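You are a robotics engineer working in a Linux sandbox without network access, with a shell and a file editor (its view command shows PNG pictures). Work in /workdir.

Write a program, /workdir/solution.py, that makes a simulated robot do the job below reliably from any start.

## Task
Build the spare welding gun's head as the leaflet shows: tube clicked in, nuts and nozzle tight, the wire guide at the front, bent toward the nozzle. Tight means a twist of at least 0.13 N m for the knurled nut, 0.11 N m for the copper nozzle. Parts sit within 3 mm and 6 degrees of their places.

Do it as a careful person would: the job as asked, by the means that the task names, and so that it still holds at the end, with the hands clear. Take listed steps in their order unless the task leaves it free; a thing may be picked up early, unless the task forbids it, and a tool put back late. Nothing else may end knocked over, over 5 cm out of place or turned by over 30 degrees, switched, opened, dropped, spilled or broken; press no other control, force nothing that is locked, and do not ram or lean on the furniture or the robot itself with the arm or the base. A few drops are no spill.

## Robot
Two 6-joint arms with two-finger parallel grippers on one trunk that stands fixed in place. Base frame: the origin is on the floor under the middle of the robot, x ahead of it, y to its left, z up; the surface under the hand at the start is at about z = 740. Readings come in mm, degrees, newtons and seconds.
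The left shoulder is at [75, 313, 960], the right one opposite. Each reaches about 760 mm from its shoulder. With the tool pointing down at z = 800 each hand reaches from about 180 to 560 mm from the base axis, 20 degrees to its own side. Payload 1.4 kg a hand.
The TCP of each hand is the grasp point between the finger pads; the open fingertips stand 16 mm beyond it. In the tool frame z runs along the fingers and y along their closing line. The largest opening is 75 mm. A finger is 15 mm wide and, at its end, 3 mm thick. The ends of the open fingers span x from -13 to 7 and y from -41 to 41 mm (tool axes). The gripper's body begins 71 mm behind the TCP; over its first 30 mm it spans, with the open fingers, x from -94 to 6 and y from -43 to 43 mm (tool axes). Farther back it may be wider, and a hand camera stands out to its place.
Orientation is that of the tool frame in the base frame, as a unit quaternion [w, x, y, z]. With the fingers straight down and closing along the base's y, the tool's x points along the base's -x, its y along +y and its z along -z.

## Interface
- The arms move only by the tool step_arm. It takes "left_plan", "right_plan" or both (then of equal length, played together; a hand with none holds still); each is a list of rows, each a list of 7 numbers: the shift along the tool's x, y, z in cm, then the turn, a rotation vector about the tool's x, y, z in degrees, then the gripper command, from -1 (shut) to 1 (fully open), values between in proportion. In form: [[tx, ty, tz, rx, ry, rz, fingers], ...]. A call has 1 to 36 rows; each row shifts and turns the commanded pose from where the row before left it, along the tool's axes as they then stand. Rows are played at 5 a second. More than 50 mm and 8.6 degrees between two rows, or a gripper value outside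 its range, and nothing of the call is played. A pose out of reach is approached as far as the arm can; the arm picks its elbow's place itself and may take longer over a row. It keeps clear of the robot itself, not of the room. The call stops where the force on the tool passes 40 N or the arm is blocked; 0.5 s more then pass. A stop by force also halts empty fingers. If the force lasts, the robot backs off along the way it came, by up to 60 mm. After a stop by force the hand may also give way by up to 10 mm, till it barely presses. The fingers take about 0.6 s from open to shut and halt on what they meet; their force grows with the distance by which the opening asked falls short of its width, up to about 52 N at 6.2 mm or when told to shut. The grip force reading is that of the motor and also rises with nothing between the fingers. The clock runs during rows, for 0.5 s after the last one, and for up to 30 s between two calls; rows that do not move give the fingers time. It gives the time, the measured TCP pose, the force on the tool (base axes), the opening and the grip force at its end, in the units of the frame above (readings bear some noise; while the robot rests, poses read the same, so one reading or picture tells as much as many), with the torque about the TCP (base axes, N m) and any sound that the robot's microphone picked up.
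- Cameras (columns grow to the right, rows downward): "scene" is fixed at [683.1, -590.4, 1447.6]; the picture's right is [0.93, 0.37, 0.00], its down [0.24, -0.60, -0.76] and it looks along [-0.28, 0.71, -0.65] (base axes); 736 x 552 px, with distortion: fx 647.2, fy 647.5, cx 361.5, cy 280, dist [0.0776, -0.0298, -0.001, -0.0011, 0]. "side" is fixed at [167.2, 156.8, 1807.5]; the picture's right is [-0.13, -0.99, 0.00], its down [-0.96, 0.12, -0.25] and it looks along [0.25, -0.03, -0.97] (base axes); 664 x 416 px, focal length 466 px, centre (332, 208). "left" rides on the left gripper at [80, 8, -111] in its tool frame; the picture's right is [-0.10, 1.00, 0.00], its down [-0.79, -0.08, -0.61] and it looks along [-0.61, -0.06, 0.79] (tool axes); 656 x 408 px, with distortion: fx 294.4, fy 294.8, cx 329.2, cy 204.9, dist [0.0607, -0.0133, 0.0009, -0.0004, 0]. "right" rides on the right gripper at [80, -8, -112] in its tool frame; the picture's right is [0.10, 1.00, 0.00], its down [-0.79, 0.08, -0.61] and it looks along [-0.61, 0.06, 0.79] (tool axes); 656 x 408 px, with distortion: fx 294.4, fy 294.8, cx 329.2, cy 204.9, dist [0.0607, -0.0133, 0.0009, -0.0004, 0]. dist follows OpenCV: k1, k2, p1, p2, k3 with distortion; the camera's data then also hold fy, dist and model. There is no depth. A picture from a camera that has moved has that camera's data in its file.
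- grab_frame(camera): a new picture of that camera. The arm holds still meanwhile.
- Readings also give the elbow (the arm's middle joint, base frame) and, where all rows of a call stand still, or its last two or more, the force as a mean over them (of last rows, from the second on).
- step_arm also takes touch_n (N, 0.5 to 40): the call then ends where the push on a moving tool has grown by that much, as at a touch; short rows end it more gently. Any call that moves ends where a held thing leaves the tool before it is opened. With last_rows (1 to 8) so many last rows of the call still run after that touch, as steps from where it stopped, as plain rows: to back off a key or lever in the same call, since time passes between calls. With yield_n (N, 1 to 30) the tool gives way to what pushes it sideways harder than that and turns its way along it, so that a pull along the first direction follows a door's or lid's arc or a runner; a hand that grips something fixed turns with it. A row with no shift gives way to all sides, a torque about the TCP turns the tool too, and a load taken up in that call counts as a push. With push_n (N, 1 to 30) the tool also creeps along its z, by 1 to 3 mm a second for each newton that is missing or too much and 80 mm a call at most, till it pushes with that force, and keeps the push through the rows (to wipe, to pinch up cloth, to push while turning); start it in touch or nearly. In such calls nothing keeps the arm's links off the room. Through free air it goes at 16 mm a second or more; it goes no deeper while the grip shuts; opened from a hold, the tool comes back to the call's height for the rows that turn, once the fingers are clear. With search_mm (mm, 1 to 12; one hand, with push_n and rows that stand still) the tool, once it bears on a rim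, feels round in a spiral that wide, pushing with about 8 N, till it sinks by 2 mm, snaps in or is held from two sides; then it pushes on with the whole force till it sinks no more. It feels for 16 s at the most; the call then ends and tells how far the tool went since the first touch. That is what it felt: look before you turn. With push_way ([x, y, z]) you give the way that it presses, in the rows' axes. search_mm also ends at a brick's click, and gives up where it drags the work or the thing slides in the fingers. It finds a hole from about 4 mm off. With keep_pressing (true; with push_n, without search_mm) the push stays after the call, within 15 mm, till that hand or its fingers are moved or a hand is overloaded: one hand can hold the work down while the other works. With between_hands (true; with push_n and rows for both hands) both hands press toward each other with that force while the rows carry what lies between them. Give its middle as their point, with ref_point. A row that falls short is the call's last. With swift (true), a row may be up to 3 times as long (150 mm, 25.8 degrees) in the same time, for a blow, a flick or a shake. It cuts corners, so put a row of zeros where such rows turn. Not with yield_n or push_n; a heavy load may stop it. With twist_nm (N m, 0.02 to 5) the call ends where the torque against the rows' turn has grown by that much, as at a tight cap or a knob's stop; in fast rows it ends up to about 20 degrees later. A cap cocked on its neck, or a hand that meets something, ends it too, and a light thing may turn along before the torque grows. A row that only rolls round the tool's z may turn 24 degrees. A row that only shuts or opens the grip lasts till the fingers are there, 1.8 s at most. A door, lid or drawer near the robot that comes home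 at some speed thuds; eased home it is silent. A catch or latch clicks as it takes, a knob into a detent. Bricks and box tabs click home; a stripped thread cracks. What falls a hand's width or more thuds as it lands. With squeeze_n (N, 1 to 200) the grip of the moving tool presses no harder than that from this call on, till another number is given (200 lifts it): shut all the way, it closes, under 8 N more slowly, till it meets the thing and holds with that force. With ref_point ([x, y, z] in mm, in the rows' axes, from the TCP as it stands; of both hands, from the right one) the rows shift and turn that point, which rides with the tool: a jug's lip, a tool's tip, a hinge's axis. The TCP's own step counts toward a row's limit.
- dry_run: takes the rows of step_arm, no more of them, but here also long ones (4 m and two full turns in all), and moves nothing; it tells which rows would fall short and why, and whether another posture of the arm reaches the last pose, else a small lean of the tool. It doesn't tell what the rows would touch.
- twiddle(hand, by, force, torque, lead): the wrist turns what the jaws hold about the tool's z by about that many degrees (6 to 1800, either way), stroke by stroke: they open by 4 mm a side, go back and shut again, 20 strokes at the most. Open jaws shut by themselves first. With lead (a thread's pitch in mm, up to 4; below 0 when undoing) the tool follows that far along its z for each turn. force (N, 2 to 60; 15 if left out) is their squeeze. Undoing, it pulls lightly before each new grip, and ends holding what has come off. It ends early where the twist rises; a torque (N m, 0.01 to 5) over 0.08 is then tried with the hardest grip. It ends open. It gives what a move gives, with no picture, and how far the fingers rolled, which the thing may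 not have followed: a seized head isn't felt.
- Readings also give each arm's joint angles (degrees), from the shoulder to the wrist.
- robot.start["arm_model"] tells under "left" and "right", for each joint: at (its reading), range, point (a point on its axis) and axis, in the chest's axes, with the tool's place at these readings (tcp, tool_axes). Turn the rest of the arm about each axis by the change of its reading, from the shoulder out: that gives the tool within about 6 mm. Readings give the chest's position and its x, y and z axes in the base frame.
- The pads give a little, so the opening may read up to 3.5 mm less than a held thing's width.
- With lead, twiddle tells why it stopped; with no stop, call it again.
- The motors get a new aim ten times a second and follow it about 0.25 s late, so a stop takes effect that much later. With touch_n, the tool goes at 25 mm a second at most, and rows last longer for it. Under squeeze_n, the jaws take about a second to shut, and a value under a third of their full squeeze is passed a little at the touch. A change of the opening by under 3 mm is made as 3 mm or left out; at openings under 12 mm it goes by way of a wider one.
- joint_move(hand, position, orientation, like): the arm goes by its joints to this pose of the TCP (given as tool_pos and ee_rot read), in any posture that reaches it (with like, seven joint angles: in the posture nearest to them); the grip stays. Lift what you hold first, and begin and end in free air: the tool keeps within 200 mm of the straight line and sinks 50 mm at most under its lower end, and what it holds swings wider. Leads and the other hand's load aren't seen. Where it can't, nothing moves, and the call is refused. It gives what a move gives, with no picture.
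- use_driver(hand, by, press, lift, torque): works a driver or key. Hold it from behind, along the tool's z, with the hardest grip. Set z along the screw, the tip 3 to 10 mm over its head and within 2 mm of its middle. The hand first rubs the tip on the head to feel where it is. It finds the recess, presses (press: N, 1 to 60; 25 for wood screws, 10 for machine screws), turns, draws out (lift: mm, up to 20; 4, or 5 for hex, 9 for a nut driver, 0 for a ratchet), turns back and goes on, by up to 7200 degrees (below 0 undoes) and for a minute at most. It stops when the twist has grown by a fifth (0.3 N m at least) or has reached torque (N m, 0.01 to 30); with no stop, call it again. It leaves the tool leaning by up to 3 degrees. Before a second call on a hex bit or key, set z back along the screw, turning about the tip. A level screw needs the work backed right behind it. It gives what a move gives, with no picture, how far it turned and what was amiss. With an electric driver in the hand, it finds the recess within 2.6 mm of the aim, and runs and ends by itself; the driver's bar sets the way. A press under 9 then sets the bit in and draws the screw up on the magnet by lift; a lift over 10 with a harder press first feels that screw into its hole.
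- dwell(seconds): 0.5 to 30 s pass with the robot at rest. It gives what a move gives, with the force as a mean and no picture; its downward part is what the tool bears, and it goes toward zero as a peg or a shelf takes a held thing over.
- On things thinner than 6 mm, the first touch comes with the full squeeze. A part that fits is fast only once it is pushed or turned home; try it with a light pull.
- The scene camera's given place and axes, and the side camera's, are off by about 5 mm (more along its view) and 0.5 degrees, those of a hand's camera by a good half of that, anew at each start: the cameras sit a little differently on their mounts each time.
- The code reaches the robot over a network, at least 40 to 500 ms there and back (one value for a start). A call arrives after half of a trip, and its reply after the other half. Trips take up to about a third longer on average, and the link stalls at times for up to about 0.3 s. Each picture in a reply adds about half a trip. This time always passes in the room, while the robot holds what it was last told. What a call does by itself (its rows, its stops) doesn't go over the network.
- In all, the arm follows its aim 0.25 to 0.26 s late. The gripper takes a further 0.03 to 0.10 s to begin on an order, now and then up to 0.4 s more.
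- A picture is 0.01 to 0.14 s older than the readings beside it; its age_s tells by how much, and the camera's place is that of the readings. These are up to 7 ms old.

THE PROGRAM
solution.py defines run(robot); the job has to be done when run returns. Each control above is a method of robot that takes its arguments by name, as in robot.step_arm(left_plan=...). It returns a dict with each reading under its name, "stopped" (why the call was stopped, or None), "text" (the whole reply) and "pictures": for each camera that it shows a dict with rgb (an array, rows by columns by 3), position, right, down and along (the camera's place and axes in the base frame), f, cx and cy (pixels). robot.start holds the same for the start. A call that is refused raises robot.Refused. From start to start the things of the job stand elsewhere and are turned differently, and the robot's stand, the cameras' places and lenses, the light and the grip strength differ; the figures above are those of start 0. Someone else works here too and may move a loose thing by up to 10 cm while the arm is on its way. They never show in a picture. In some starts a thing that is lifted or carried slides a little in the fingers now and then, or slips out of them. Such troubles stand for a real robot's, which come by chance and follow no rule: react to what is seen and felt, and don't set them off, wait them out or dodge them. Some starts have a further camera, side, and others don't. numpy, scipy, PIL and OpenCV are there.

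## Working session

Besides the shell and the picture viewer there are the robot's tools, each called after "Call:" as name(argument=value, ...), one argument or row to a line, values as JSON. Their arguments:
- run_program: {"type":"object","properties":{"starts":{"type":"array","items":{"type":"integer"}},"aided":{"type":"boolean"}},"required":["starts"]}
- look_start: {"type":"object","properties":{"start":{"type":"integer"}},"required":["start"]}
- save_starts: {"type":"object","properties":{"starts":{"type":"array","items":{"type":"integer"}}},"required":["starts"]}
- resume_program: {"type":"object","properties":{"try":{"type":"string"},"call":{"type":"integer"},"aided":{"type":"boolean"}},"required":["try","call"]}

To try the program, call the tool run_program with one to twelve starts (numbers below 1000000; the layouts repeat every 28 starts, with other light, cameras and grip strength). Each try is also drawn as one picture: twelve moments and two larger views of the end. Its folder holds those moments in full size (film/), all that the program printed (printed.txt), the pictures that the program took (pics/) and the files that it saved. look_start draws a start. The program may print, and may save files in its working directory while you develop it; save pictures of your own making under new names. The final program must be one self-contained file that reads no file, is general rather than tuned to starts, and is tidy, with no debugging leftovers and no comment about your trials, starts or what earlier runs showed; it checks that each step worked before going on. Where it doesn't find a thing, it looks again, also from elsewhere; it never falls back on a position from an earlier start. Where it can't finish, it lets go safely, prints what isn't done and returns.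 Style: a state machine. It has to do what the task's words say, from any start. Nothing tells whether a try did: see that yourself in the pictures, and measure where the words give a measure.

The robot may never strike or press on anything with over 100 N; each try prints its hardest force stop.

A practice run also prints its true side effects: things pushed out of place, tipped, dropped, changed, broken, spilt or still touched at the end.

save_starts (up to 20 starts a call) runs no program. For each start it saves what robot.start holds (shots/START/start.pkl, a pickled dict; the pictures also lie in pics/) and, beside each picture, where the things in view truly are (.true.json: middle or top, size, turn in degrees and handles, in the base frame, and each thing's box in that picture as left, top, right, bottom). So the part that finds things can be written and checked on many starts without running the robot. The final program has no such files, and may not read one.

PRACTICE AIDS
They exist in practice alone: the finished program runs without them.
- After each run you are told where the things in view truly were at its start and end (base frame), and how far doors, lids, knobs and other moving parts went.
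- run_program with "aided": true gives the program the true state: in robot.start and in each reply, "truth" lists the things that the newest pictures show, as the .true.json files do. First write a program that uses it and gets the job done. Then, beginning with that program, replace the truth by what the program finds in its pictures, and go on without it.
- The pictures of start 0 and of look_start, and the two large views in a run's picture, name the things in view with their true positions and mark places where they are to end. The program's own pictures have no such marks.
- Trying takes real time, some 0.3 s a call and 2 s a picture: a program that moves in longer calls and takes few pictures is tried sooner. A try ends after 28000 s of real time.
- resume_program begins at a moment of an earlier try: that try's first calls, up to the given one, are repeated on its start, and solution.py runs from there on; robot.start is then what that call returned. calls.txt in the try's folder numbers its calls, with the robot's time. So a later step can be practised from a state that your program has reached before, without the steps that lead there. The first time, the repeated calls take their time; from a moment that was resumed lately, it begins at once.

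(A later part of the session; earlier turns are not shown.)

```bash
cd /workdir; cat src/e_motion.py src/f_parts.py
```

```text
# ---------------------------------------------------------------------------------------------
# Moving the arms
# ---------------------------------------------------------------------------------------------

CAMERA_BODY, WRIST_BODY, FOREARM_BODY, PLATFORM = camera_shape(), wrist_shape(), forearm_shape(), platform_shape()
PARKED = np.array([-20.0, -12.0, 100.0, 65.0, 90.0, 0.0])
STANDOFF = 40.0
STIFFNESS = np.array([80, 80, 80, 10, 10, 10]) * 1000 * RAD ** 2
TRUNK = np.array([(x, y, z) for x, z in ((170, 830), (170, 873), (110, 873)) for y in range(-430, 431, 20)]
                 + [(*apply(arm_foot(hand) @ turn(2, a), 70 * EX)[:2], z)
                    for hand in HANDS for a in range(-90, 91, 18) for z in range(890, 1000, 25)])


class Trouble(Exception):
    """A step did not work."""


def backed_off(tool, upward, distance=STANDOFF):
    """The open hand comes and goes along its fingers or, where that is blocked, from above."""
    return shift(z=distance) @ tool if upward else tool @ shift(z=-distance)


class Arm(ArmModel):
    """The motors lag behind their command, so both the command and the readings are kept."""

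    def __init__(self, hand, room):
        super().__init__(hand, room.belief, room.base)
        self.room, self.load = room, None
        self.opening = self.told_opening = self.hold_gap = FULL_GAP
        self.read()
        self.command = self.aim = self.q

    def reading(self, name):
        return np.array(self.room.readings[f"{self.hand}_{name}"])

    def read(self):
        T = shift(*self.reading("tool_pos"))
        T[:3, :3] = Rotation.from_quat(np.roll(self.reading("ee_rot"), -1)).as_matrix()
        self.follow(joints_for(self.hand, inverse(arm_foot(self.hand)) @ T), float(self.reading("finger_gap")))

    def bodies(self, q, gap):
        poses = self.poses(q)
        bodies = self.gripper(poses[-1], gap) + [(CAMERA_BODY, poses[-1]), (WRIST_BODY, poses[3]), (FOREARM_BODY, poses[2])]
        return bodies + ([(self.load.shape, poses[-1] @ self.load.node.pose)] if self.load else [])

    def height(self, q, gap):
        return np.min([shape.height(poses) for shape, poses in self.bodies(q, gap)], 0)

    def clearance(self, q, gap, points, most):
        """For each row of joint angles, how far the arm and its load stay from the points."""
        return np.min([shape.clearance(poses, points, most) for shape, poses in self.bodies(q, gap)], 0)

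    def step(self, rows, command=None, **options):
        """Plays rows of shifts (mm) and turns, which end at command; gives the reason of a stop, if any."""
        grip, self.told_opening = 2 * self.opening / FULL_GAP - 1, self.opening
        plan = [[*map(float, np.array(row) * [0.1, 0.1, 0.1, 1, 1, 1]), float(grip)] for row in rows]
        reply = self.room.call("step_arm", **{f"{self.hand}_plan": plan}, **options)
        stopped = reply["stopped"] or ("out of reach" if "out of reach" in reply["text"] else None)
        if stopped or command is not None:
            self.command = self.aim = self.q if stopped else command
        if self.load and self.gap < self.hold_gap - min(5, self.hold_gap / 2):
            part = self.load
            self.unload()
            part.known = False
            raise Trouble(f"the {part.name} slipped out of the fingers")
        return stopped

    def take_on(self, part, grasp, slide):
        """From now on the part rides with the tool, whose pose in the part's frame is grasp."""
        part.holder, part.node.pose = self, inverse(grasp)
        self.belief.reset(part.node, part.node.pose, in_hand(part, slide, 1.2, 0.3, 0.7))
        self.load, self.hold_gap = part, self.gap

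    def unload(self):
        part = self.load
        self.belief.reset(part.node, part.pose, variances(2, 2, 2, 2, 2, 2))
        part.holder = self.load = None

    def still(self, rows=1, **options):
        return self.step(np.zeros((rows, 6)), **options)

    def shut(self, squeeze):
        self.opening = 0.0
        self.still(2, squeeze_n=squeeze)

    def play(self, path, pace=44.0, spin=7.8, **options):
        """Takes the command through these joint angles, by at most pace (mm) and spin (degrees) a row.
        A new opening of the jaws is made first."""
        knots = np.vstack([self.command, path])
        dense = np.vstack([np.linspace(a, b, 12, endpoint=False) for a, b in zip(knots, knots[1:])] + [knots[-1:]])
        poses = links(self.hand, dense)[-1]
        moves = inverse(poses[:-1]) @ poses[1:]
        effort = np.maximum(norm(moves[:, :3, 3]) / pace, Rotation.from_matrix(moves[:, :3, :3]).magnitude() / RAD / spin)
        done = np.r_[0, np.cumsum(effort + 1e-9)]
        rates = np.ones(math.ceil(done[-1]))
        if len(rates) > 2:
            rates = np.r_[0.5, rates[1:], 0.7, 0.3]
        if self.opening != self.told_opening:
            rates = np.r_[0, rates]
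        marks = np.r_[0, np.cumsum(rates)] / rates.sum() * done[-1]
        stations = np.stack([np.interp(marks, done, column) for column in dense.T], 1)
        poses = links(self.hand, stations)[-1]
        rows = [untwist(move).round(6) for move in inverse(poses[:-1]) @ poses[1:]]
        for first in range(0, len(rows), 36):
            stopped = self.step(rows[first:first + 36], stations[min(first + 36, len(rows))], **options)
            if stopped:
                return stopped
        return None

    def line(self, start, goal):
        count = 2 + int(norm(goal[:3, 3] - start[:3, 3]) / 12)
        return self.joints(np.array([blend(start, goal, s) for s in np.linspace(0, 1, count)]))

    def glide(self, *goals, pace=15.0, gain=1.0, **options):
        """Moves straight through poses. The command keeps its lead over the last aim, and makes up for
        a share (gain) of what the tool has fallen short of that aim."""
        start = self.aim + gain * (self.q - self.aim)
        stations = (self.poses(start)[-1],) + goals
        path = np.vstack([self.line(a, b)[1:] for a, b in zip(stations, goals)])
        stopped = self.play(path + self.command - start, pace, **options)
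        if not stopped:
            self.aim = path[-1]
        return stopped

    def settle(self, goal, across, along, tries=5):
        """Corrects the command until the tool is within across (level) and along (upright) mm of a pose."""
        for attempt in range(tries + 1):
            miss = self.tool[:3, 3] - goal[:3, 3]
            tilt = norm(untwist(inverse(goal) @ self.tool)[3:])
            if norm(miss[:2]) < across and abs(miss[2]) < along and tilt < 1.0:
                return True
            if attempt < tries and self.glide(goal, gain=0.8):
                break
        return False

    def advance(self, goal, upward, slack, look):
        """Closes in on a pose in steps, since the joints lag evenly as long as they keep their way. Before the fingers
        pass the part, look() gives the pose anew, and the sideways error is brought under slack (mm)."""
        def station(distance):
            return backed_off(goal, upward, distance) @ shift(y=aside)

        def step_to(distance, gain=0.8):
            if self.glide(station(distance), pace=8, gain=gain):
                raise Trouble(f"the {self.hand} hand was stopped")
            return norm((self.tool - station(distance))[:3, 3]) < 6.5

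        for aside in (0, 1.2, -1.2):
            step_to(30, 0 if aside else 0.8)
            step_to(19)
            for _ in range(4):
                goal = look()
                if abs(untwist(inverse(station(19)) @ self.tool)[1]) < slack:
                    break
                step_to(19, 0.7)
            step_to(9)
            if step_to(4) and step_to(0):
                self.settle(goal, 2.5, 1.5, 2)
                return
        raise Trouble(f"something is in the way of the {self.hand} hand")

    def bear(self, point, force):
        """Adds to the force (N) with which a point of the load bears on something. The command leads
        by as much as the soft joints yield, so the hand keeps its place and its lean."""
        spots, aim = apply(self.poses(self.q + 0.01 * np.eye(7, 6))[-1], apply(inverse(self.tool), point)), self.aim
        lead = (spots[:6] - spots[6]) @ force / 0.01 / STIFFNESS
        stopped = self.play([np.clip(self.command + lead, *JOINT_RANGE.T)], 14, 3)
        if not stopped:
            self.aim = aim
        return stopped

    def press(self, point, forces):
        """Bears down with each force in turn, until the load clicks, and eases off again."""
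        rest, aim, clicks = self.command, self.aim, self.room.clicks
        for more in np.diff(forces, prepend=0):
            if self.bear(point, -more * EZ) or self.room.clicks > clicks:
                break
        self.play([rest], 25, 5)
        self.aim = aim
        return self.room.clicks > clicks

    def resync(self):
        """Sets the command to where the tool is, if the robot lets it."""
        T = arm_foot(self.hand) @ links(self.hand, self.q)[-1]
        with contextlib.suppress(Trouble):
            self.room.call("joint_move", hand=self.hand, position=T[:3, 3].tolist(),
                           orientation=np.roll(Rotation.from_matrix(T[:3, :3]).as_quat(), 1).tolist(),
                           like=np.insert(self.q, 2, 0).tolist())
            self.command = self.aim = self.q

    def ways_up(self, q):
        """Ways to gain height, each with a cost: at the shoulder, perhaps after rising straight."""
        risen = self.joints(shift(z=45) @ self.poses(q)[-1])
        return [(lift + cost, [*knots, np.clip(knots[-1] + np.array([0, -1, 0, 0.8, 0, 0]) * lift, *JOINT_RANGE.T)])
                for cost, knots in [(0, [q])] + [(20, [q, risen])] * int(joint_room(risen) > 1) for lift in (0, 6, 13, 22, 33)]

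    def route(self, goal):
        """The lowest way to these joint angles that stays clear of everything."""
        points = self.room.obstacles()
        gap = self.gap if self.load else max(self.gap, self.opening)
        ways = [(a + b, up + down[::-1]) for a, up in self.ways_up(self.q) for b, down in self.ways_up(goal)]
        best = (-np.inf, None)
        for _, knots in sorted(ways, key=lambda way: way[0]):
            path = np.vstack([np.linspace(a, b, 2 + int(np.abs(b - a).max() / 2)) for a, b in zip(knots, knots[1:])])
            tips = self.poses(path)[-1][:, :3, 3]
            gaps = np.minimum(self.clearance(path, gap, points, 30), self.height(path, gap))
            wanted = np.minimum(gaps[0] + 0.2 * norm(tips - tips[0]), gaps[-1] + 0.2 * norm(tips - tips[-1])) - 2
            spare = np.mean([(gaps - np.minimum(wanted, enough)).min() for enough in (8, 25)])
            best = max(best, (spare, knots[1:]), key=lambda b: b[0])
            if (gaps >= np.minimum(wanted, 25)).all():
                return knots[1:]
        if best[0] < -9:
            raise Trouble(f"no clear way for the {self.hand} arm")
        return best[1]

    def travel(self, goal):
        """Only one arm is over the table at a time."""
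        if goal is not PARKED:
            self.room.arms[1 - HANDS.index(self.hand)].park()
        self.play(self.route(goal))
        if norm((self.tool - self.poses(goal)[-1])[:3, 3]) > 30:
            self.resync()
            raise Trouble(f"the {self.hand} arm did not get to its goal")

    def park(self):
        if np.abs(self.q - PARKED).max() > 5:
            self.travel(PARKED)


class Room:
    """The robot, its latest readings, and everything that is known about the things."""

    def __init__(self, robot):
        self.robot, self.readings = robot, dict(robot.start)
        self.belief = Belief()
        self.base = self.belief.add(shift(z=-TABLE_HEIGHT), variances(0.1, 0.1, 3, 0.1, 0.1, 0.1))
        self.arms = [Arm(hand, self) for hand in HANDS]
        self.things, self.clicks = [], 0

    def add(self, thing):
        thing.node = self.belief.add(np.eye(4), np.zeros((6, 6)))
        self.things.append(thing)
        return thing

    def call(self, name, **arguments):
        try:
            reply = getattr(self.robot, name)(**arguments)
        except self.robot.Refused as refusal:
            raise Trouble(f"{name} was refused: {refusal}") from refusal
        self.readings.update(reply)
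        heard = reply["text"].partition("heard:")[2]
        self.clicks += "snap" in heard or "click" in heard
        for arm in self.arms:
            arm.read()
        return reply

    def obstacles(self, without=None):
        bodies = [t for t in self.things if t.known and t.holder is None and t is not without]
        points = [apply(t.pose, np.vstack([t.shape.skin[0], t.shape.corners])) for t in bodies]
        return np.vstack([apply(self.base.pose, TRUNK)] + points)

    def screens(self, without):
        return [(t.shape, t.pose) for t in self.things if t.known and t is not without] + [(PLATFORM, self.base.pose)]

    def hidden(self, point, eyes, without=None):
        """From which eyes a point is hidden by something that isn't close to it."""
        ends = [(shape, apply(inverse(pose), eyes), apply(inverse(pose), point)) for shape, pose in self.screens(without)]
        return np.any([shape.hides(eyes, point, 8, 0) for shape, eyes, point in ends if shape.distance(point[None]) > 30], 0)

    def view(self, arm):
        reply = self.call("grab_frame", camera=arm.hand)
        return View(reply["pictures"][arm.hand], arm, self)


# ---------------------------------------------------------------------------------------------
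# The parts, the ways to hold them, and the choice of hand and grasp
# ---------------------------------------------------------------------------------------------

UPRIGHT, ON_SIDE, UPSIDE_DOWN = np.eye(4), turn(0, 90), turn(0, 180)
MOVE_COST = 9.0
TILTS, DEPTHS = [*range(-170, 30, 10), *range(24, 60, 4), *range(60, 181, 10)], (0, 4, 7, 10, 12, 14, 16)
SQUARE, SWINGING = [(0, 18), (0, 9)], [(0, 11)]
SKEWED = SQUARE + [(skew, 14 + 0.6 * abs(skew)) for skew in (-45, -36, -24, -12, 12, 24, 36, 45)]


class Grasps:
    """Ways to hold a part. Each has a frame on the part, the tool's pose in that frame, a width and a cost."""

    def __init__(self, ways):
        self.holds, self.hands, self.widths, self.costs = (np.array(column) for column in zip(*ways))


def carrying_grasps(holds):
    """A hold is a point of the part, the azimuths to come from, the width there and a cost."""
    grasps = Grasps([(shift(*point), tool_axes(azimuth, tilt) @ shift(x=2, z=-depth), width, cost + 0.25 * depth)
                     for point, azimuths, width, cost in holds for azimuth in azimuths for tilt in TILTS for depth in DEPTHS])
    lifts = 2.2 - FINGERS[1].height(grasps.holds @ grasps.hands)
    lifts *= (lifts > 0) & (lifts < 5) & (norm(grasps.hands[:, :3, 3]) > 13)
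    grasps.hands, grasps.costs = shift(z=lifts) @ grasps.hands, grasps.costs + 0.25 * lifts
    return grasps


def turning_grasps(height, width):
    """The fingers reach down to a height on a round part, with their lowest edge across its axis."""
    tilts = np.arange(-20, 91, 5)
    hands = tool_axes(0, tilts) @ shift(-FINGER_FRONT * np.minimum(tilts / 45, 1), 0, np.maximum(tilts - 45, 0) / 6 - FINGER_TIP)
    return Grasps([(shift(z=height), shift(z=-FINGERS[1].height(hand)) @ hand, width, 0) for hand in hands])


class Part(Thing):
    """The part goes to place, on its host, by sinking from rise mm above it; it looks the same when
    turned by period."""

    def __init__(self, name, kind, shape, rests, period, holds, host, place, rise):
        super().__init__(name, shape, [(shift(z=-shape.height(pose)) @ pose, p) for pose, p in rests])
        self.kind, self.host, self.place, self.rise = kind, host, place, rise
        self.turns, self.grasps = turn(2, np.arange(0, 360, period)), carrying_grasps(holds)
        self.fast = self.loose_fit = kind in ("plate", "arm", "wire")

    @property
    def goal(self):
        """Its place, given where its host truly sits."""
        return self.place if self.host is None else self.host.pose @ inverse(self.host.place) @ self.place

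    @property
    def over_head(self):
        return norm((self.pose - self.goal)[:2, 3]) < 40 and self.pose[2, 3] > SEAT - 10


def parts_in_order():
    """The leaflet's steps."""
    parts, level = [], SEAT
    for name, colour, height in (("collimator lens", "green", 12), ("focus lens", "blue", 12), ("seal frame", "dark", 9),
                                 ("cover glass", "red", 12), ("front plate", "grey", 12)):
        boss = name == "front plate"
        parts.append(Part(name, "plate", plate_shape(colour, height, boss),
                          [(UPRIGHT, 180), (ON_SIDE, 360 if boss else 180)] + [(UPSIDE_DOWN, 180)] * boss, 180,
                          [((x, y, height / 2), (azimuth,), width, cost) for x, y, azimuth, width, cost in
                           ((0, 0, 0, 40, 0), (-22, 0, 0, 40, 6), (0, 0, 90, 72, 9), (0, -11, 90, 72, 12))],
                          None, shift(z=level), STUD_TOP - level))
        level += height
    front, socket = parts[-1], level - 6
    nuts = [Part("knurled nut", "nut", nut_shape(), [(UPRIGHT, 1), (ON_SIDE, 360), (UPSIDE_DOWN, 1)], 15,
                 [((0, 0, 15), (0,), 20, 0), ((0, 0, 19), (0,), 20, 1)], None, shift(x=x, z=level), STUD_TOP - level)
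            for x in (-STUD_X, STUD_X)]
    tube = Part("scale tube", "tube", tube_shape(), [(ON_SIDE, 360), (UPRIGHT, 1)], 15,
                [((0, 0, 50), (0,), 15, 0)], front, shift(z=socket), 18)
    walls = [(apply(turn(2, side), (12, -2 * way, 9)), (side + 90 * way,), 3.5, 8) for side in (0, 90, 180) for way in (-1, 1)]
    guide = Part("guide arm", "arm", guide_arm_shape(), [(UPRIGHT, 360)], 360,
                 [((0, -30, 6), (90, 270), 17.7, 0), ((0, 0, 6), (90, 270), 27.5, 1), ((0, -15.7, 6), (0, 180), 58.9, 2)] + walls,
                 front, shift(z=level), 65)
    nozzle = Part("copper nozzle", "nozzle", nozzle_shape(), [(UPRIGHT, 1), (turn(0, 108), 360)], 15,
                  [((0, 0, 7), (0,), 22, 0)], tube, shift(z=socket + 63), 8)
    wire = Part("wire guide", "wire", wire_guide_shape(),
                [(turn(1, 90), 360), (turn(1, -90), 360), (UPRIGHT, 360)], 360,
                [((0, 0, 32), (0, 90, 180, 270), 13, 0)], guide, shift(y=SOCKET_Y, z=socket), 18)
    return parts + nuts + [tube, guide, nozzle, wire]


class Reach:
    """What each grasp of a part costs one arm at one pose. There is a row for each turn of the part that looks
    the same and each style of the jaws: their skew, to which a flat part turns as they shut, and their extra opening.
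    The slow test for room around the hand is made on demand."""

    def __init__(self, arm, part, grasps, pose, rise, styles, fitting=False):
        self.arm, self.part, self.pose, self.rise = arm, part, pose, rise
        self.turns = np.repeat(part.turns, len(styles), 0)
        skews, extras = np.tile(styles, (len(part.turns), 1)).T[..., None]
        self.tools = pose @ self.turns[:, None] @ grasps.holds @ turn(2, skews) @ grasps.hands
        self.openings = np.minimum(grasps.widths + extras, FULL_GAP)
        self.skews = np.broadcast_to(np.abs(skews), self.openings.shape)
        tilts = 180 - lean(self.tools)
        self.own = self.skews / 6 + 1.5 * (extras < 10) + (tilts / 32) ** 2 + fitting * 14 * ramp(tilts, 32, 52)
        self.costs, self.upward = np.full(tilts.shape, np.inf), np.zeros(tilts.shape, bool)
        self.tested = False
        able = (FINGERS[1].height(self.tools) > 0) & (CAMERA_BODY.height(self.tools) > 0) & (tilts < 105)
        able &= (self.skews == 0) | (grasps.widths < 50)
        self.costs[able] = self.own[able] + self._cost(joint_room(arm.joints(self.tools[able], 1)), 12)

    @staticmethod
    def _cost(free, clear):
        """Grazing something is a last resort."""
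        cost = 6 / np.maximum(clear, 0.8) + (clear < 0.8) * (35 - 10 * clear) + 50 / np.maximum(free, 3)
        return np.where((clear > -1.5) & (free > 3), cost, np.inf)

    def test(self):
        arm, able = self.arm, np.isfinite(self.costs)
        others = arm.room.obstacles(self.part)
        with_part = np.vstack([others, apply(self.pose, self.part.shape.skin[0])])

        def cost_at(moved, points):
            q, gaps = arm.joints(moved(self.tools[able]), 1), self.openings[able]
            return self._cost(joint_room(q), np.minimum(arm.clearance(q, gaps, points, 12), 2 * arm.height(q, gaps) - 1.5))

        self.costs[able] = cost_at(lambda T: T, with_part)
        able = np.isfinite(self.costs)
        outs = np.array([np.maximum(*(cost_at(lambda T: backed_off(T, upward, d), with_part) for d in (18, STANDOFF))) + upward
                         for upward in (False, True)])
        risen = cost_at(lambda T: shift(z=self.rise + 10) @ T, others)
        eyes = apply(backed_off(self.tools[able], False), arm.mount.pose[:3, 3])
        blind = arm.room.hidden(apply(self.pose, self.part.shape.corners).mean(0), eyes, self.part)
        self.costs[able] = self.own[able] + 10 * blind + np.max([self.costs[able], outs.min(0), risen], 0)
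        self.upward[able] = outs.argmin(0)
        self.tested = True


class Move:
    """One arm takes a part by one grasp, and either sets it down at a stop or, with none, fits it."""

    def __init__(self, start, end, k, fitting):
        self.arm, self.part, grasps = start.arm, start.part, start.part.grasps
        first, second = start.costs[:, k].argmin(), end.costs[:, k].argmin()
        self.approach, self.opening = inverse(start.pose) @ start.tools[first, k], start.openings[first, k]
        self.grasp, self.width = start.turns[first] @ grasps.holds[k] @ grasps.hands[k], grasps.widths[k]
        self.skew, self.lift, self.release = start.skews[first, k], start.rise + 10, end.openings[second, k]
        self.in_upward, self.out_upward = start.upward[first, k], end.upward[second, k]
        self.spin = end.turns[second] @ inverse(start.turns[first])
        self.stop = None if fitting else end.pose

    @property
    def goal(self):
        return (self.part.goal if self.stop is None else self.stop) @ self.spin


def cheapest_way(part, places):
    """Places hold a Reach for each arm; gives the cost and the moves from the first place to the last."""
    costs = np.array([[reach.costs.min(0) for reach in place] for place in places]).reshape(len(places), -1)
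    own = np.tile(part.grasps.costs, len(HANDS)) + MOVE_COST
    togo, ways = np.r_[np.full(len(places) - 1, np.inf), 0], [[] for _ in places]
    for _ in range(3):
        ends = (costs + togo[:, None]).argmin(0)
        totals = costs + own + (costs + togo[:, None]).min(0)
        ways = [[(i, ends[k], *divmod(k, len(part.grasps.costs)))] + ways[ends[k]] if totals[i, k] < togo[i] else ways[i]
                for i, k in enumerate(totals.argmin(1))]
        togo = np.minimum(togo, totals.min(1))
    return togo[0], [(places[i][arm], places[j][arm], grasp) for i, j, arm, grasp in ways[0]]


def next_move(room, part, stops):
    """The first move of the best way to a part's place; a way by the table is sought if the direct one is poor."""
    def place(*where):
        return [Reach(arm, part, part.grasps, *where) for arm in room.arms]

    flat, raised = part.kind in ("plate", "arm") and abs(part.pose[2, 2]) > 0.9, part.shape.height(part.pose) > 4
    places = [place(part.pose, 22 * raised, SKEWED if flat else SQUARE), place(part.goal, part.rise, SQUARE, True)]
    for poses in ([], stops):
        places[1:1] = [place(pose, 10, SQUARE[:1]) for pose in poses]
        while True:
            cost, way = cheapest_way(part, places)
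            untested = {reach for move in way for reach in move[:2] if not reach.tested}
            if not untested:
                break
            for reach in untested:
                reach.test()
        if cost < 2 * MOVE_COST + 12:
            break
    if not way:
        raise Trouble(f"neither hand can take the {part.name}")
    return Move(*way[0], len(way) == 1)


def table_stops(room, part, ground):
    """Poses in which a part may be set down: on free spots amid the points known to be table."""
    grid = np.mgrid[-400:400:15, -300:300:15].reshape(2, -1).T
    sides = ConvexHull(ground).equations
    grid = grid[(grid @ sides[:, :2].T + sides[:, 2]).max(1) < 0]
    gaps = cKDTree(room.obstacles(part)[:, :2]).query(grid)[0]
    spots = {tuple(grid[(norm(grid - apply(room.base.pose, (370, y, 0))[:2]) + 5 * np.maximum(75 - gaps, 0)).argmin()])
             for y in (-170, 0, 170)}
    return [shift(*spot) @ turn(2, yaw) @ rest for spot in spots for rest, period in part.rests
            for yaw in np.arange(0, period, 20)]


def resting_place(room, arm, ground):
    """Where a held part can best be left on the table, however it lies in the hand."""
    part = arm.load
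    poses = (np.array(table_stops(room, part, ground))[:, None] @ part.turns).reshape(-1, 4, 4)
    sunk = np.maximum(1.5 - arm.height(arm.joints(poses @ inverse(part.node.pose), 1), arm.gap), 1.5) - 1.5
    poses = shift(z=sunk) @ poses
    q = arm.joints(poses @ inverse(part.node.pose), 1)
    free = np.minimum(joint_room(q), 2 * arm.clearance(q, arm.gap + 18, room.obstacles(), 10))
    return poses[(3 * sunk + 60 / np.maximum(free, 0.1)).argmin()]
```

```bash
cd /workdir; cat src/g_looking.py src/h_hands.py
```

```text
# ---------------------------------------------------------------------------------------------
# Looking for things
# ---------------------------------------------------------------------------------------------

SURVEY_SPOTS = ((470, 60), (420, 350), (640, 230), (330, 80))
SEARCH_SPOTS = [np.array([x, y, 0.0]) for x in (-400, -220, -40, 140, 320, 470) for y in (-190, -20, 150)]
WALL_SIDE = -470.0
SLOTS = {"tube": TUBE_IN_BLOCK, "wire": WIRE_IN_BLOCK}


def viewpoint(room, arm, target, distance, slant, swing=0.0):
    """Joint angles from which the camera sees a point ahead of the fingers, about as far and as slanted as asked."""
    far, tilt, aside = (a.ravel() for a in np.meshgrid(distance * np.array([0.85, 1, 1.15, 1.35, 1.6, 2]),
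                                                       slant + np.arange(-20, 41, 10), swing + np.arange(-30, 31, 15)))
    axes = tool_axes(azimuth_of(target - arm.home) + aside, tilt - 19)
    tools = shift(*target) @ axes @ turn(1, -19) @ shift(z=-far) @ turn(1, 19) @ shift(*-arm.mount.pose[:3, 3])
    q = arm.joints(tools, 1)
    costs = np.abs(np.log(far / distance)) / 0.15 + np.abs(tilt - slant) / 10 + np.abs(aside - swing) / 15
    costs += 100 * (joint_room(q) < 4) + 100 * (tools[:, 2, 3] < 60) + 100 * (tools[:, 0, 3] < WALL_SIDE)
    costs += 100 * (arm.clearance(q, FULL_GAP, room.obstacles(), 40) < 30)
    costs += 10 * room.hidden(np.array(target), apply(tools, arm.mount.pose[:3, 3]))
    if costs.min() >= 100:
        raise Trouble("no such viewpoint is in reach")
    return q[costs.argmin()]


class Lookout:
    """Finds the things and keeps their estimates fresh. Ground holds points known to be table."""

    def __init__(self, room):
        self.room = room
        self.gun = room.add(Thing("gun", gun_shape(), [(UPRIGHT, 360)]))
        self.leaflet = room.add(Thing("leaflet", leaflet_shape(), [(UPRIGHT, 360)]))
        self.block = room.add(Thing("block", block_shape(), [(UPRIGHT, 180)]))
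        self.stand = room.add(Thing("stand", stand_shape(), [(UPRIGHT, 360)]))
        self.parts = [room.add(part) for part in parts_in_order()]
        self.gun.fitted = True
        self.ground = [(-60, -50), (-60, 50), (200, -50), (200, 50)]

    def look_from(self, arm, *aim):
        """A picture from a viewpoint, or None if the arm can't get there."""
        arm.opening = FULL_GAP
        try:
            arm.travel(viewpoint(self.room, arm, *aim))
        except Trouble:
            return None
        view = self.room.view(arm)
        view.measure_jaws()
        return view

    def table_spot(self, arm, x, y):
        return apply(self.room.base.pose, (x, SIDE[arm.hand] * y, TABLE_HEIGHT))

    def nearest_arm(self, point):
        return min(self.room.arms, key=lambda arm: norm(arm.home - point))

    def find_gun(self, arm):
        room = self.room
        for k, spot in enumerate(SURVEY_SPOTS * 2):
            target = (0, 0, 40) if self.gun.known else self.table_spot(arm, *spot)
            view = self.look_from(arm, target, 450, 40, (0, 15, -15)[k % 3])
            found = view and view.find(self.gun, self.gun.rests, 0.35)
            if not found:
                continue
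            if not self.gun.known:
                base = inverse(found[0]) @ room.base.pose
                about_gun = adjoint(inverse(base))
                room.belief.reset(room.base, base, about_gun @ variances(50, 50, 3, 0.1, 0.1, 12) @ about_gun.T)
            if view.measure(self.gun, found[1]):
                self.gun.known = True
                return view
        raise Trouble("the gun was not found")

    def put(self, thing, pose, slide, spin):
        self.room.belief.reset(thing.node, pose, on_table(pose, slide, spin))
        thing.known = True

    def locate(self, view, thing, rests):
        """Searches a picture for a thing on the table, and moves its estimate there."""
        found = view.find(thing, rests)
        if found:
            self.put(thing, found[0], 30, 12)
            thing.known = view.measure(thing, found[1])
            self.ground.append(thing.pose[:2, 3].copy())
        return bool(found) and thing.known

    def measure_head(self, view):
        """Measures the gun and the parts on it; if few of them are where they should be, the arm is doubted."""
        showing = {thing: view.showing(thing) for thing in [self.gun] + self.parts if thing.fitted and thing.known}
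        head = [thing for thing in sorted(showing, key=showing.get, reverse=True) if showing[thing] >= 25]
        missed = [thing for thing in head if not view.measure(thing)]
        if sum(map(showing.get, missed)) > 40 + 0.4 * sum(map(showing.get, head)):
            view.arm.doubt()
            for thing in missed:
                view.measure(thing, least=0.68)

    def refresh(self, view):
        """Measures all that a picture should show, and finds again what has been moved; gives the parts seen."""
        self.measure_head(view)
        seen = []
        for part in self.parts:
            showing = view.showing(part) if part.known and not part.holder and not part.fitted else 0
            if showing >= 25 and view.measure(part, jolt=on_table(part.pose, 4, 6)):
                seen.append(part)
            elif showing > 40 and part.shape.height(part.pose) < 4:
                self.locate(view, part, part.rests[:1])
        return seen

    def search(self, view):
        """Looks in a picture for what is not known yet, lying as it would at first."""
        if not self.leaflet.known:
            pose = view.find_sheet(self.leaflet, LEAFLET_WIDTH)
            if pose is not None:
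                self.put(self.leaflet, pose, 0, 0)
        if not self.block.known and self.locate(view, self.stand, self.stand.rests):
            self.stand.known = False
            self.put(self.block, self.stand.pose, 0, 0)
            for part in self.parts:
                if part.kind in SLOTS:
                    self.put(part, self.stand.pose @ shift(*SLOTS[part.kind]), 4, 5)
        for part in self.parts:
            if not part.known and part.kind not in SLOTS:
                self.locate(view, part, part.rests[:2 if part.kind == "nozzle" else 1])

    def survey(self, arm):
        """Sees the gun from several sides, which calibrates the arm, and the table on the arm's side."""
        self.search(self.find_gun(arm))
        aims = [((0, 0, 60), *aim) for aim in ((300, 55, -35), (260, 75, 0), (300, 55, 35))]
        for aim in aims + [(self.table_spot(arm, *spot), 400, 30) for spot in SURVEY_SPOTS[1:3]]:
            view = self.look_from(arm, *aim)
            if view:
                self.refresh(view)
                self.search(view)

    def seek(self, part):
        """Looks for a part around the place where it was last, then all over the table."""
        last = part.pose[:3, 3] * [1, 1, 0]
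        aims = [(self.nearest_arm(last), last, 300, 30, swing) for swing in (0, 35, -35)]
        aims += [(self.nearest_arm(spot), spot, 330, 25, 0) for spot in sorted(SEARCH_SPOTS, key=lambda s: norm(s - last))]
        in_block = [(shift(z=TUBE_IN_BLOCK[2]), part.rests[-1][1])] * (part.kind in SLOTS)
        part.known = False
        for aim in aims:
            view = self.look_from(*aim)
            if view:
                self.refresh(view)
                self.search(view)
                if part.known or self.locate(view, part, part.rests + in_block):
                    return
        raise Trouble(f"the {part.name} was not found")

    def glance(self, arm, part):
        """Measures a part that lies just ahead of the open fingers; gives its pose."""
        view = self.room.view(arm)
        if arm.opening == FULL_GAP:
            view.measure_jaws()
        self.measure_head(view)
        view.measure(part, jolt=on_table(part.pose, 2, 3))
        return part.pose

    def sight(self, arm):
        """Measures the head as it is so far, and the part in the hand."""
        view, part = self.room.view(arm), arm.load
        if part.host:
            self.room.belief.loosen(part.host.node, variances(0.2, 0.2, 0, 0, 0, 0.6))
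        self.measure_head(view)
        self.room.belief.loosen(part.node, in_hand(part, 0.5, 0.4))
        return view.measure(part, least=0.48, jolt=in_hand(part, 5, 8))

    def inspect(self, arm, part):
        """Looks from several sides for a part that was let go over the head; the wire guide's lean shows in profile.
        For each look that shows it, gives how far it is from its goal (mm, degrees)."""
        belief, doubt = self.room.belief, variances(0.8, 0.8, 1.4, 1, 1, 1)
        sideways = (90 - azimuth_of(part.goal[:3, 3] - arm.home)) % 180 - 90
        for swing in np.array([0.8, 1, 0.6]) * sideways if part.kind == "wire" else (None, 0, 40, -40):
            belief.reset(part.node, part.goal, doubt)
            part.known = True
            view = self.room.view(arm) if swing is None else self.look_from(arm, part.goal[:3, 3], 200, 70, swing)
            if view:
                self.measure_head(view)
                belief.reset(part.node, view.likeliest(part, shift(z=np.arange(0, part.rise + 1, 4.5)) @ part.goal), doubt)
                if view.measure(part, least=0.6, jolt=variances(1.5, 1.5, 1, 4, 4, 3)):
                    yield untwist(inverse(part.goal) @ part.pose)


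# ---------------------------------------------------------------------------------------------
# Fitting a held part, and turning a threaded one
# ---------------------------------------------------------------------------------------------

SPOTS = np.array([(0, 0), (0, 0)] + [(r * math.cos(a), r * math.sin(a)) for r, count in ((1.2, 6), (2.3, 10))
                                     for a in 2 * math.pi * (np.arange(count) * 0.382 % 1)])
DIAGONALS = [np.array([x, y]) / math.sqrt(2) for x in (-1, 1) for y in (-1, 1)]
ROCKING = ((1.5, 0), (2.2, 1.5), (3, -1.5), (3.8, 1.5), (4.6, -1.5), (5.4, 1.5))
LEDGE, BOSS_HEIGHT = 139.0, 12.0
TIGHT = {"nut": 0.13, "nozzle": 0.11}
PUSHES, DRAW = (10, 16, 22, 28), 3.0
KNURLS = {"nut": (15.5, 20), "nozzle": (2, 22)}


def leaning(height, corner, tilt, yaw=0.0):
    """A station in which the part bears and leans toward one of its corners."""
    return height, 8 * corner, (-tilt * corner[1], tilt * corner[0], yaw)


class Fitting:
    """Brings a held part into its place. Heights are counted from there."""

    def __init__(self, lookout, move):
        self.lookout, self.move, self.arm, self.part = lookout, move, move.arm, move.part

    def at(self, height, spot=(0, 0), tilt=(0, 0, 0)):
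        """The tool's pose that puts the part there."""
        goal = self.move.goal
        middle = goal[:3, 3]
        return twist([*middle + (*spot, height), *tilt]) @ shift(*-middle) @ goal @ inverse(self.part.node.pose)

    @property
    def offset(self):
        return self.part.pose[:3, 3] - self.move.goal[:3, 3]

    def feasible(self):
        """Whether the hand, as the part now lies in it, can go all the way."""
        q = self.arm.joints(np.array([self.at(height) for height in (0, self.part.rise + 10)]))
        points = self.lookout.room.obstacles()
        gaps = [shape.clearance(poses, points, 5) for shape, poses in self.arm.bodies(q, self.arm.gap)[:-1]]
        return joint_room(q).min() > 1 and np.min(gaps) > -1.5

    def hover(self, mouth, spot, sweep, gain):
        """Brings the part just above a mouth, by sight. It comes from the same side each time, which
        takes up the play of the joints. What it still misses by is kept as the trim of the next moves."""
        away = self.move.goal[:2, 3] - self.arm.home[:2]
        side = spot + sweep * np.array([-away[1], away[0]]) / norm(away)
        for _ in range(4):
            self.arm.glide(*(self.at(mouth + z, s) for z, s in ((10, spot), (10, side), (8, spot), (4, spot))), pace=6, gain=gain)
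            self.lookout.sight(self.arm)
            off, gain = self.offset - (*spot, mouth + 4), 0.7
            self.trim = off * [0.4, 0.4, 1]
            self.note("hover", mouth)
            if norm(off[:2]) < 0.9 and abs(off[2]) < 3:
                return

    def note(self, tag, height=0):
        pass

    def slide(self, *stations, **options):
        """Moves through (height, spot, tilt) with no correction, so the part presses on what is in its way."""
        self.arm.glide(*(shift(*-self.trim) @ self.at(*station) for station in stations), gain=0, **options)

    def land(self, mouth, spot, depth):
        """Sets the part down on a mouth; true if it goes in by depth."""
        self.slide((mouth - depth - 2.2, spot), pace=2)
        if -2 < mouth - depth - self.offset[2] < 0.2:
            self.slide((mouth - depth - 5.2, spot), pace=2)
        self.note("land", mouth)
        return mouth - self.offset[2] > depth

    def enter(self, mouth, sweep=7.0, depth=2.8):
        for k, spot in enumerate(SPOTS):
            self.hover(mouth, spot, sweep, 0.0 if k else 0.8)
            if self.land(mouth, spot, depth):
                return
        raise Trouble(f"the {self.part.name} does not go on")

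    def lower(self, floor, ledge=None):
        """Slides the part down to a height. It leans to pass the ledge where the studs get thicker;
        where it sticks it is rocked, toward each corner in turn."""
        aim, straight = self.offset[2], True
        if ledge is not None:
            aim = ledge - 8
            self.slide(*(leaning(height, DIAGONALS[0], 3.5) for height in (self.offset[2], aim)), pace=3, spin=2)
        for k in range(24):
            height = self.offset[2]
            self.note("lower", aim)
            if height > max(aim + 6, floor + 8):
                self.slide(*(leaning(aim, DIAGONALS[k % 4], *way) for way in ROCKING), pace=5, spin=1.2)
                straight = False
            elif aim > floor - 7 or not straight:
                aim, straight = max(min(height, aim) - 12, floor - 7), True
                self.slide((aim,), pace=4)
            else:
                self.slide((floor - 1,), pace=4)
                return
        raise Trouble(f"the {self.part.name} sticks on its way down")

    def holds_fast(self):
        """A light pull, which lifts a loose part out."""
        self.slide((22,), pace=4)
        self.note("pull")
        if self.offset[2] > 8:
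            return False
        self.slide((0,), pace=4)
        return True

    def click_in(self):
        for _ in range(3):
            self.enter(self.part.rise)
            self.lower(0)
            if self.arm.press(self.part.pose[:3, 3], PUSHES) or self.holds_fast():
                return
        raise Trouble(f"the {self.part.name} does not click in")

    def creep(self, start, stop, height, spot):
        """Takes the aim from one height toward another in small steps, until the part has passed a height."""
        way = np.sign(stop - start)
        for aim in np.arange(start, stop, 2.5 * way):
            self.slide((aim, spot), pace=3)
            self.note("creep", aim)
            if way * (self.offset[2] - height) > 0:
                return True
        return False

    def hang_in(self):
        """The wire guide tips the guide arm as far as the play of its ring allows. So it is lifted again, which
        lets the arm lie flat, and draws the arm forward until the ring bears on the boss, before it is let down."""
        self.enter(self.part.rise, depth=5.5)
        middle = ((self.part.place - self.move.goal)[0, 3], 0)
        self.slide((9, middle, (3, 0, 0)), (-2, middle, (3, 0, 0)), pace=3, spin=2)
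        self.note("in")
        for _ in range(3):
            self.creep(2, 20, self.offset[2] + 3.5, middle)
            socket, lifted = apply(self.part.pose, 10 * EZ), self.offset[2]
            self.arm.bear(socket, -DRAW * EY)
            self.note("drawn")
            seated = self.creep(lifted - 2, -12, 1.0, middle)
            self.arm.bear(socket, (0.7 if seated else 1) * DRAW * EY)
            self.note("eased")
            if seated:
                return
        raise Trouble(f"the {self.part.name} sticks in its socket")

    def start_thread(self):
        """Presses a threaded part on and gives it its first turn."""
        mouth, turned = self.part.rise, ((0, 0), (0, 0, -12))
        self.enter(mouth)
        self.slide((mouth - 24,), (mouth - 24, *turned), pace=4, spin=2)
        self.note("turned")
        self.slide((mouth, *turned), pace=4)
        self.note("eased")

    def run(self):
        part = self.part
        if part.kind == "plate":
            self.enter(part.rise)
            self.lower(0, LEDGE - part.place[2, 3])
        elif part.kind == "arm":
            self.enter(part.rise)
            self.lower(BOSS_HEIGHT + 14)
            self.enter(BOSS_HEIGHT, 2)
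            self.lower(0)
        elif part.kind == "tube":
            self.click_in()
        elif part.kind == "wire":
            self.hang_in()
        else:
            self.start_thread()


class Screwing:
    """Turns a threaded part clockwise, in the longest strokes that one of the hands can make.
    The open hand swings back at a height that is clear, and dips to grip."""

    DIP = 3.5

    def __init__(self, room, part):
        self.part, grasps, choices = part, turning_grasps(*KNURLS[part.kind]), []
        for arm in room.arms:
            reach = Reach(arm, part, grasps, part.goal, 0, SWINGING)
            reach.test()
            worst = reach.costs
            for steps in range(1, 10):
                worst = np.maximum(worst, np.roll(reach.costs, -steps, 0))
                choices.append((worst.min() + 40 / steps, arm, reach, steps, *np.unravel_index(worst.argmin(), worst.shape)))
        cost, self.arm, reach, steps, last, k = min(choices, key=lambda choice: choice[0])
        if not np.isfinite(cost):
            raise Trouble(f"neither hand can turn the {part.name}")
        self.grasp = shift(z=-self.DIP) @ part.turns[last] @ grasps.holds[k] @ grasps.hands[k]
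        self.arc, self.width, self.opening = 15.0 * steps, grasps.widths[k], reach.openings[last, k]
        self.upward = reach.upward[(last + steps) % len(part.turns), k]
        self.angle = self.arc

    def at(self, angle, lift=0.0):
        return self.part.goal @ shift(z=lift) @ turn(2, angle) @ self.grasp

    def swing(self, angle, hop=0.0, **options):
        """Moves round the part's axis, higher by hop on the way."""
        angles = np.linspace(self.angle, angle, 2 + int(abs(angle - self.angle) / 10))[1:]
        stopped = self.arm.glide(*(self.at(a, hop * (a != angle)) for a in angles), gain=0, **options)
        self.angle = angle + heading(inverse(self.at(angle) @ inverse(self.grasp)) @ self.arm.tool @ inverse(self.grasp)) * bool(stopped)
        return stopped or ""

    def stroke(self, torque):
        """Takes a new grip and turns; gives the angle turned and whether the torque ended it."""
        arm = self.arm
        arm.opening = self.opening
        if self.angle < self.arc:
            self.swing(self.arc, self.DIP)
        arm.settle(self.at(self.arc), 2.0, 1.5, 2)
        arm.shut(200)
        if abs(arm.gap - self.width + 1.5) > 3.5:
            raise Trouble(f"the {self.part.name} is not between the fingers")
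        stopped = self.swing(0.0, -6.0, twist_nm=torque)
        if stopped and "torque" not in stopped:
            raise Trouble(f"the hand lost the {self.part.name} or was stopped while turning it")
        return self.arc - self.angle, bool(stopped)

    def run(self):
        """Spins the part down, tightens it, and proves that it then bears more than the twist asked."""
        for _ in range(int(4500 / self.arc)):
            if self.stroke(0.1)[1]:
                self.stroke(0.2)
                angle, stopped = self.stroke(TIGHT[self.part.kind] + 0.02)
                if stopped and angle < 30:
                    return
        raise Trouble(f"the {self.part.name} does not get tight")
```

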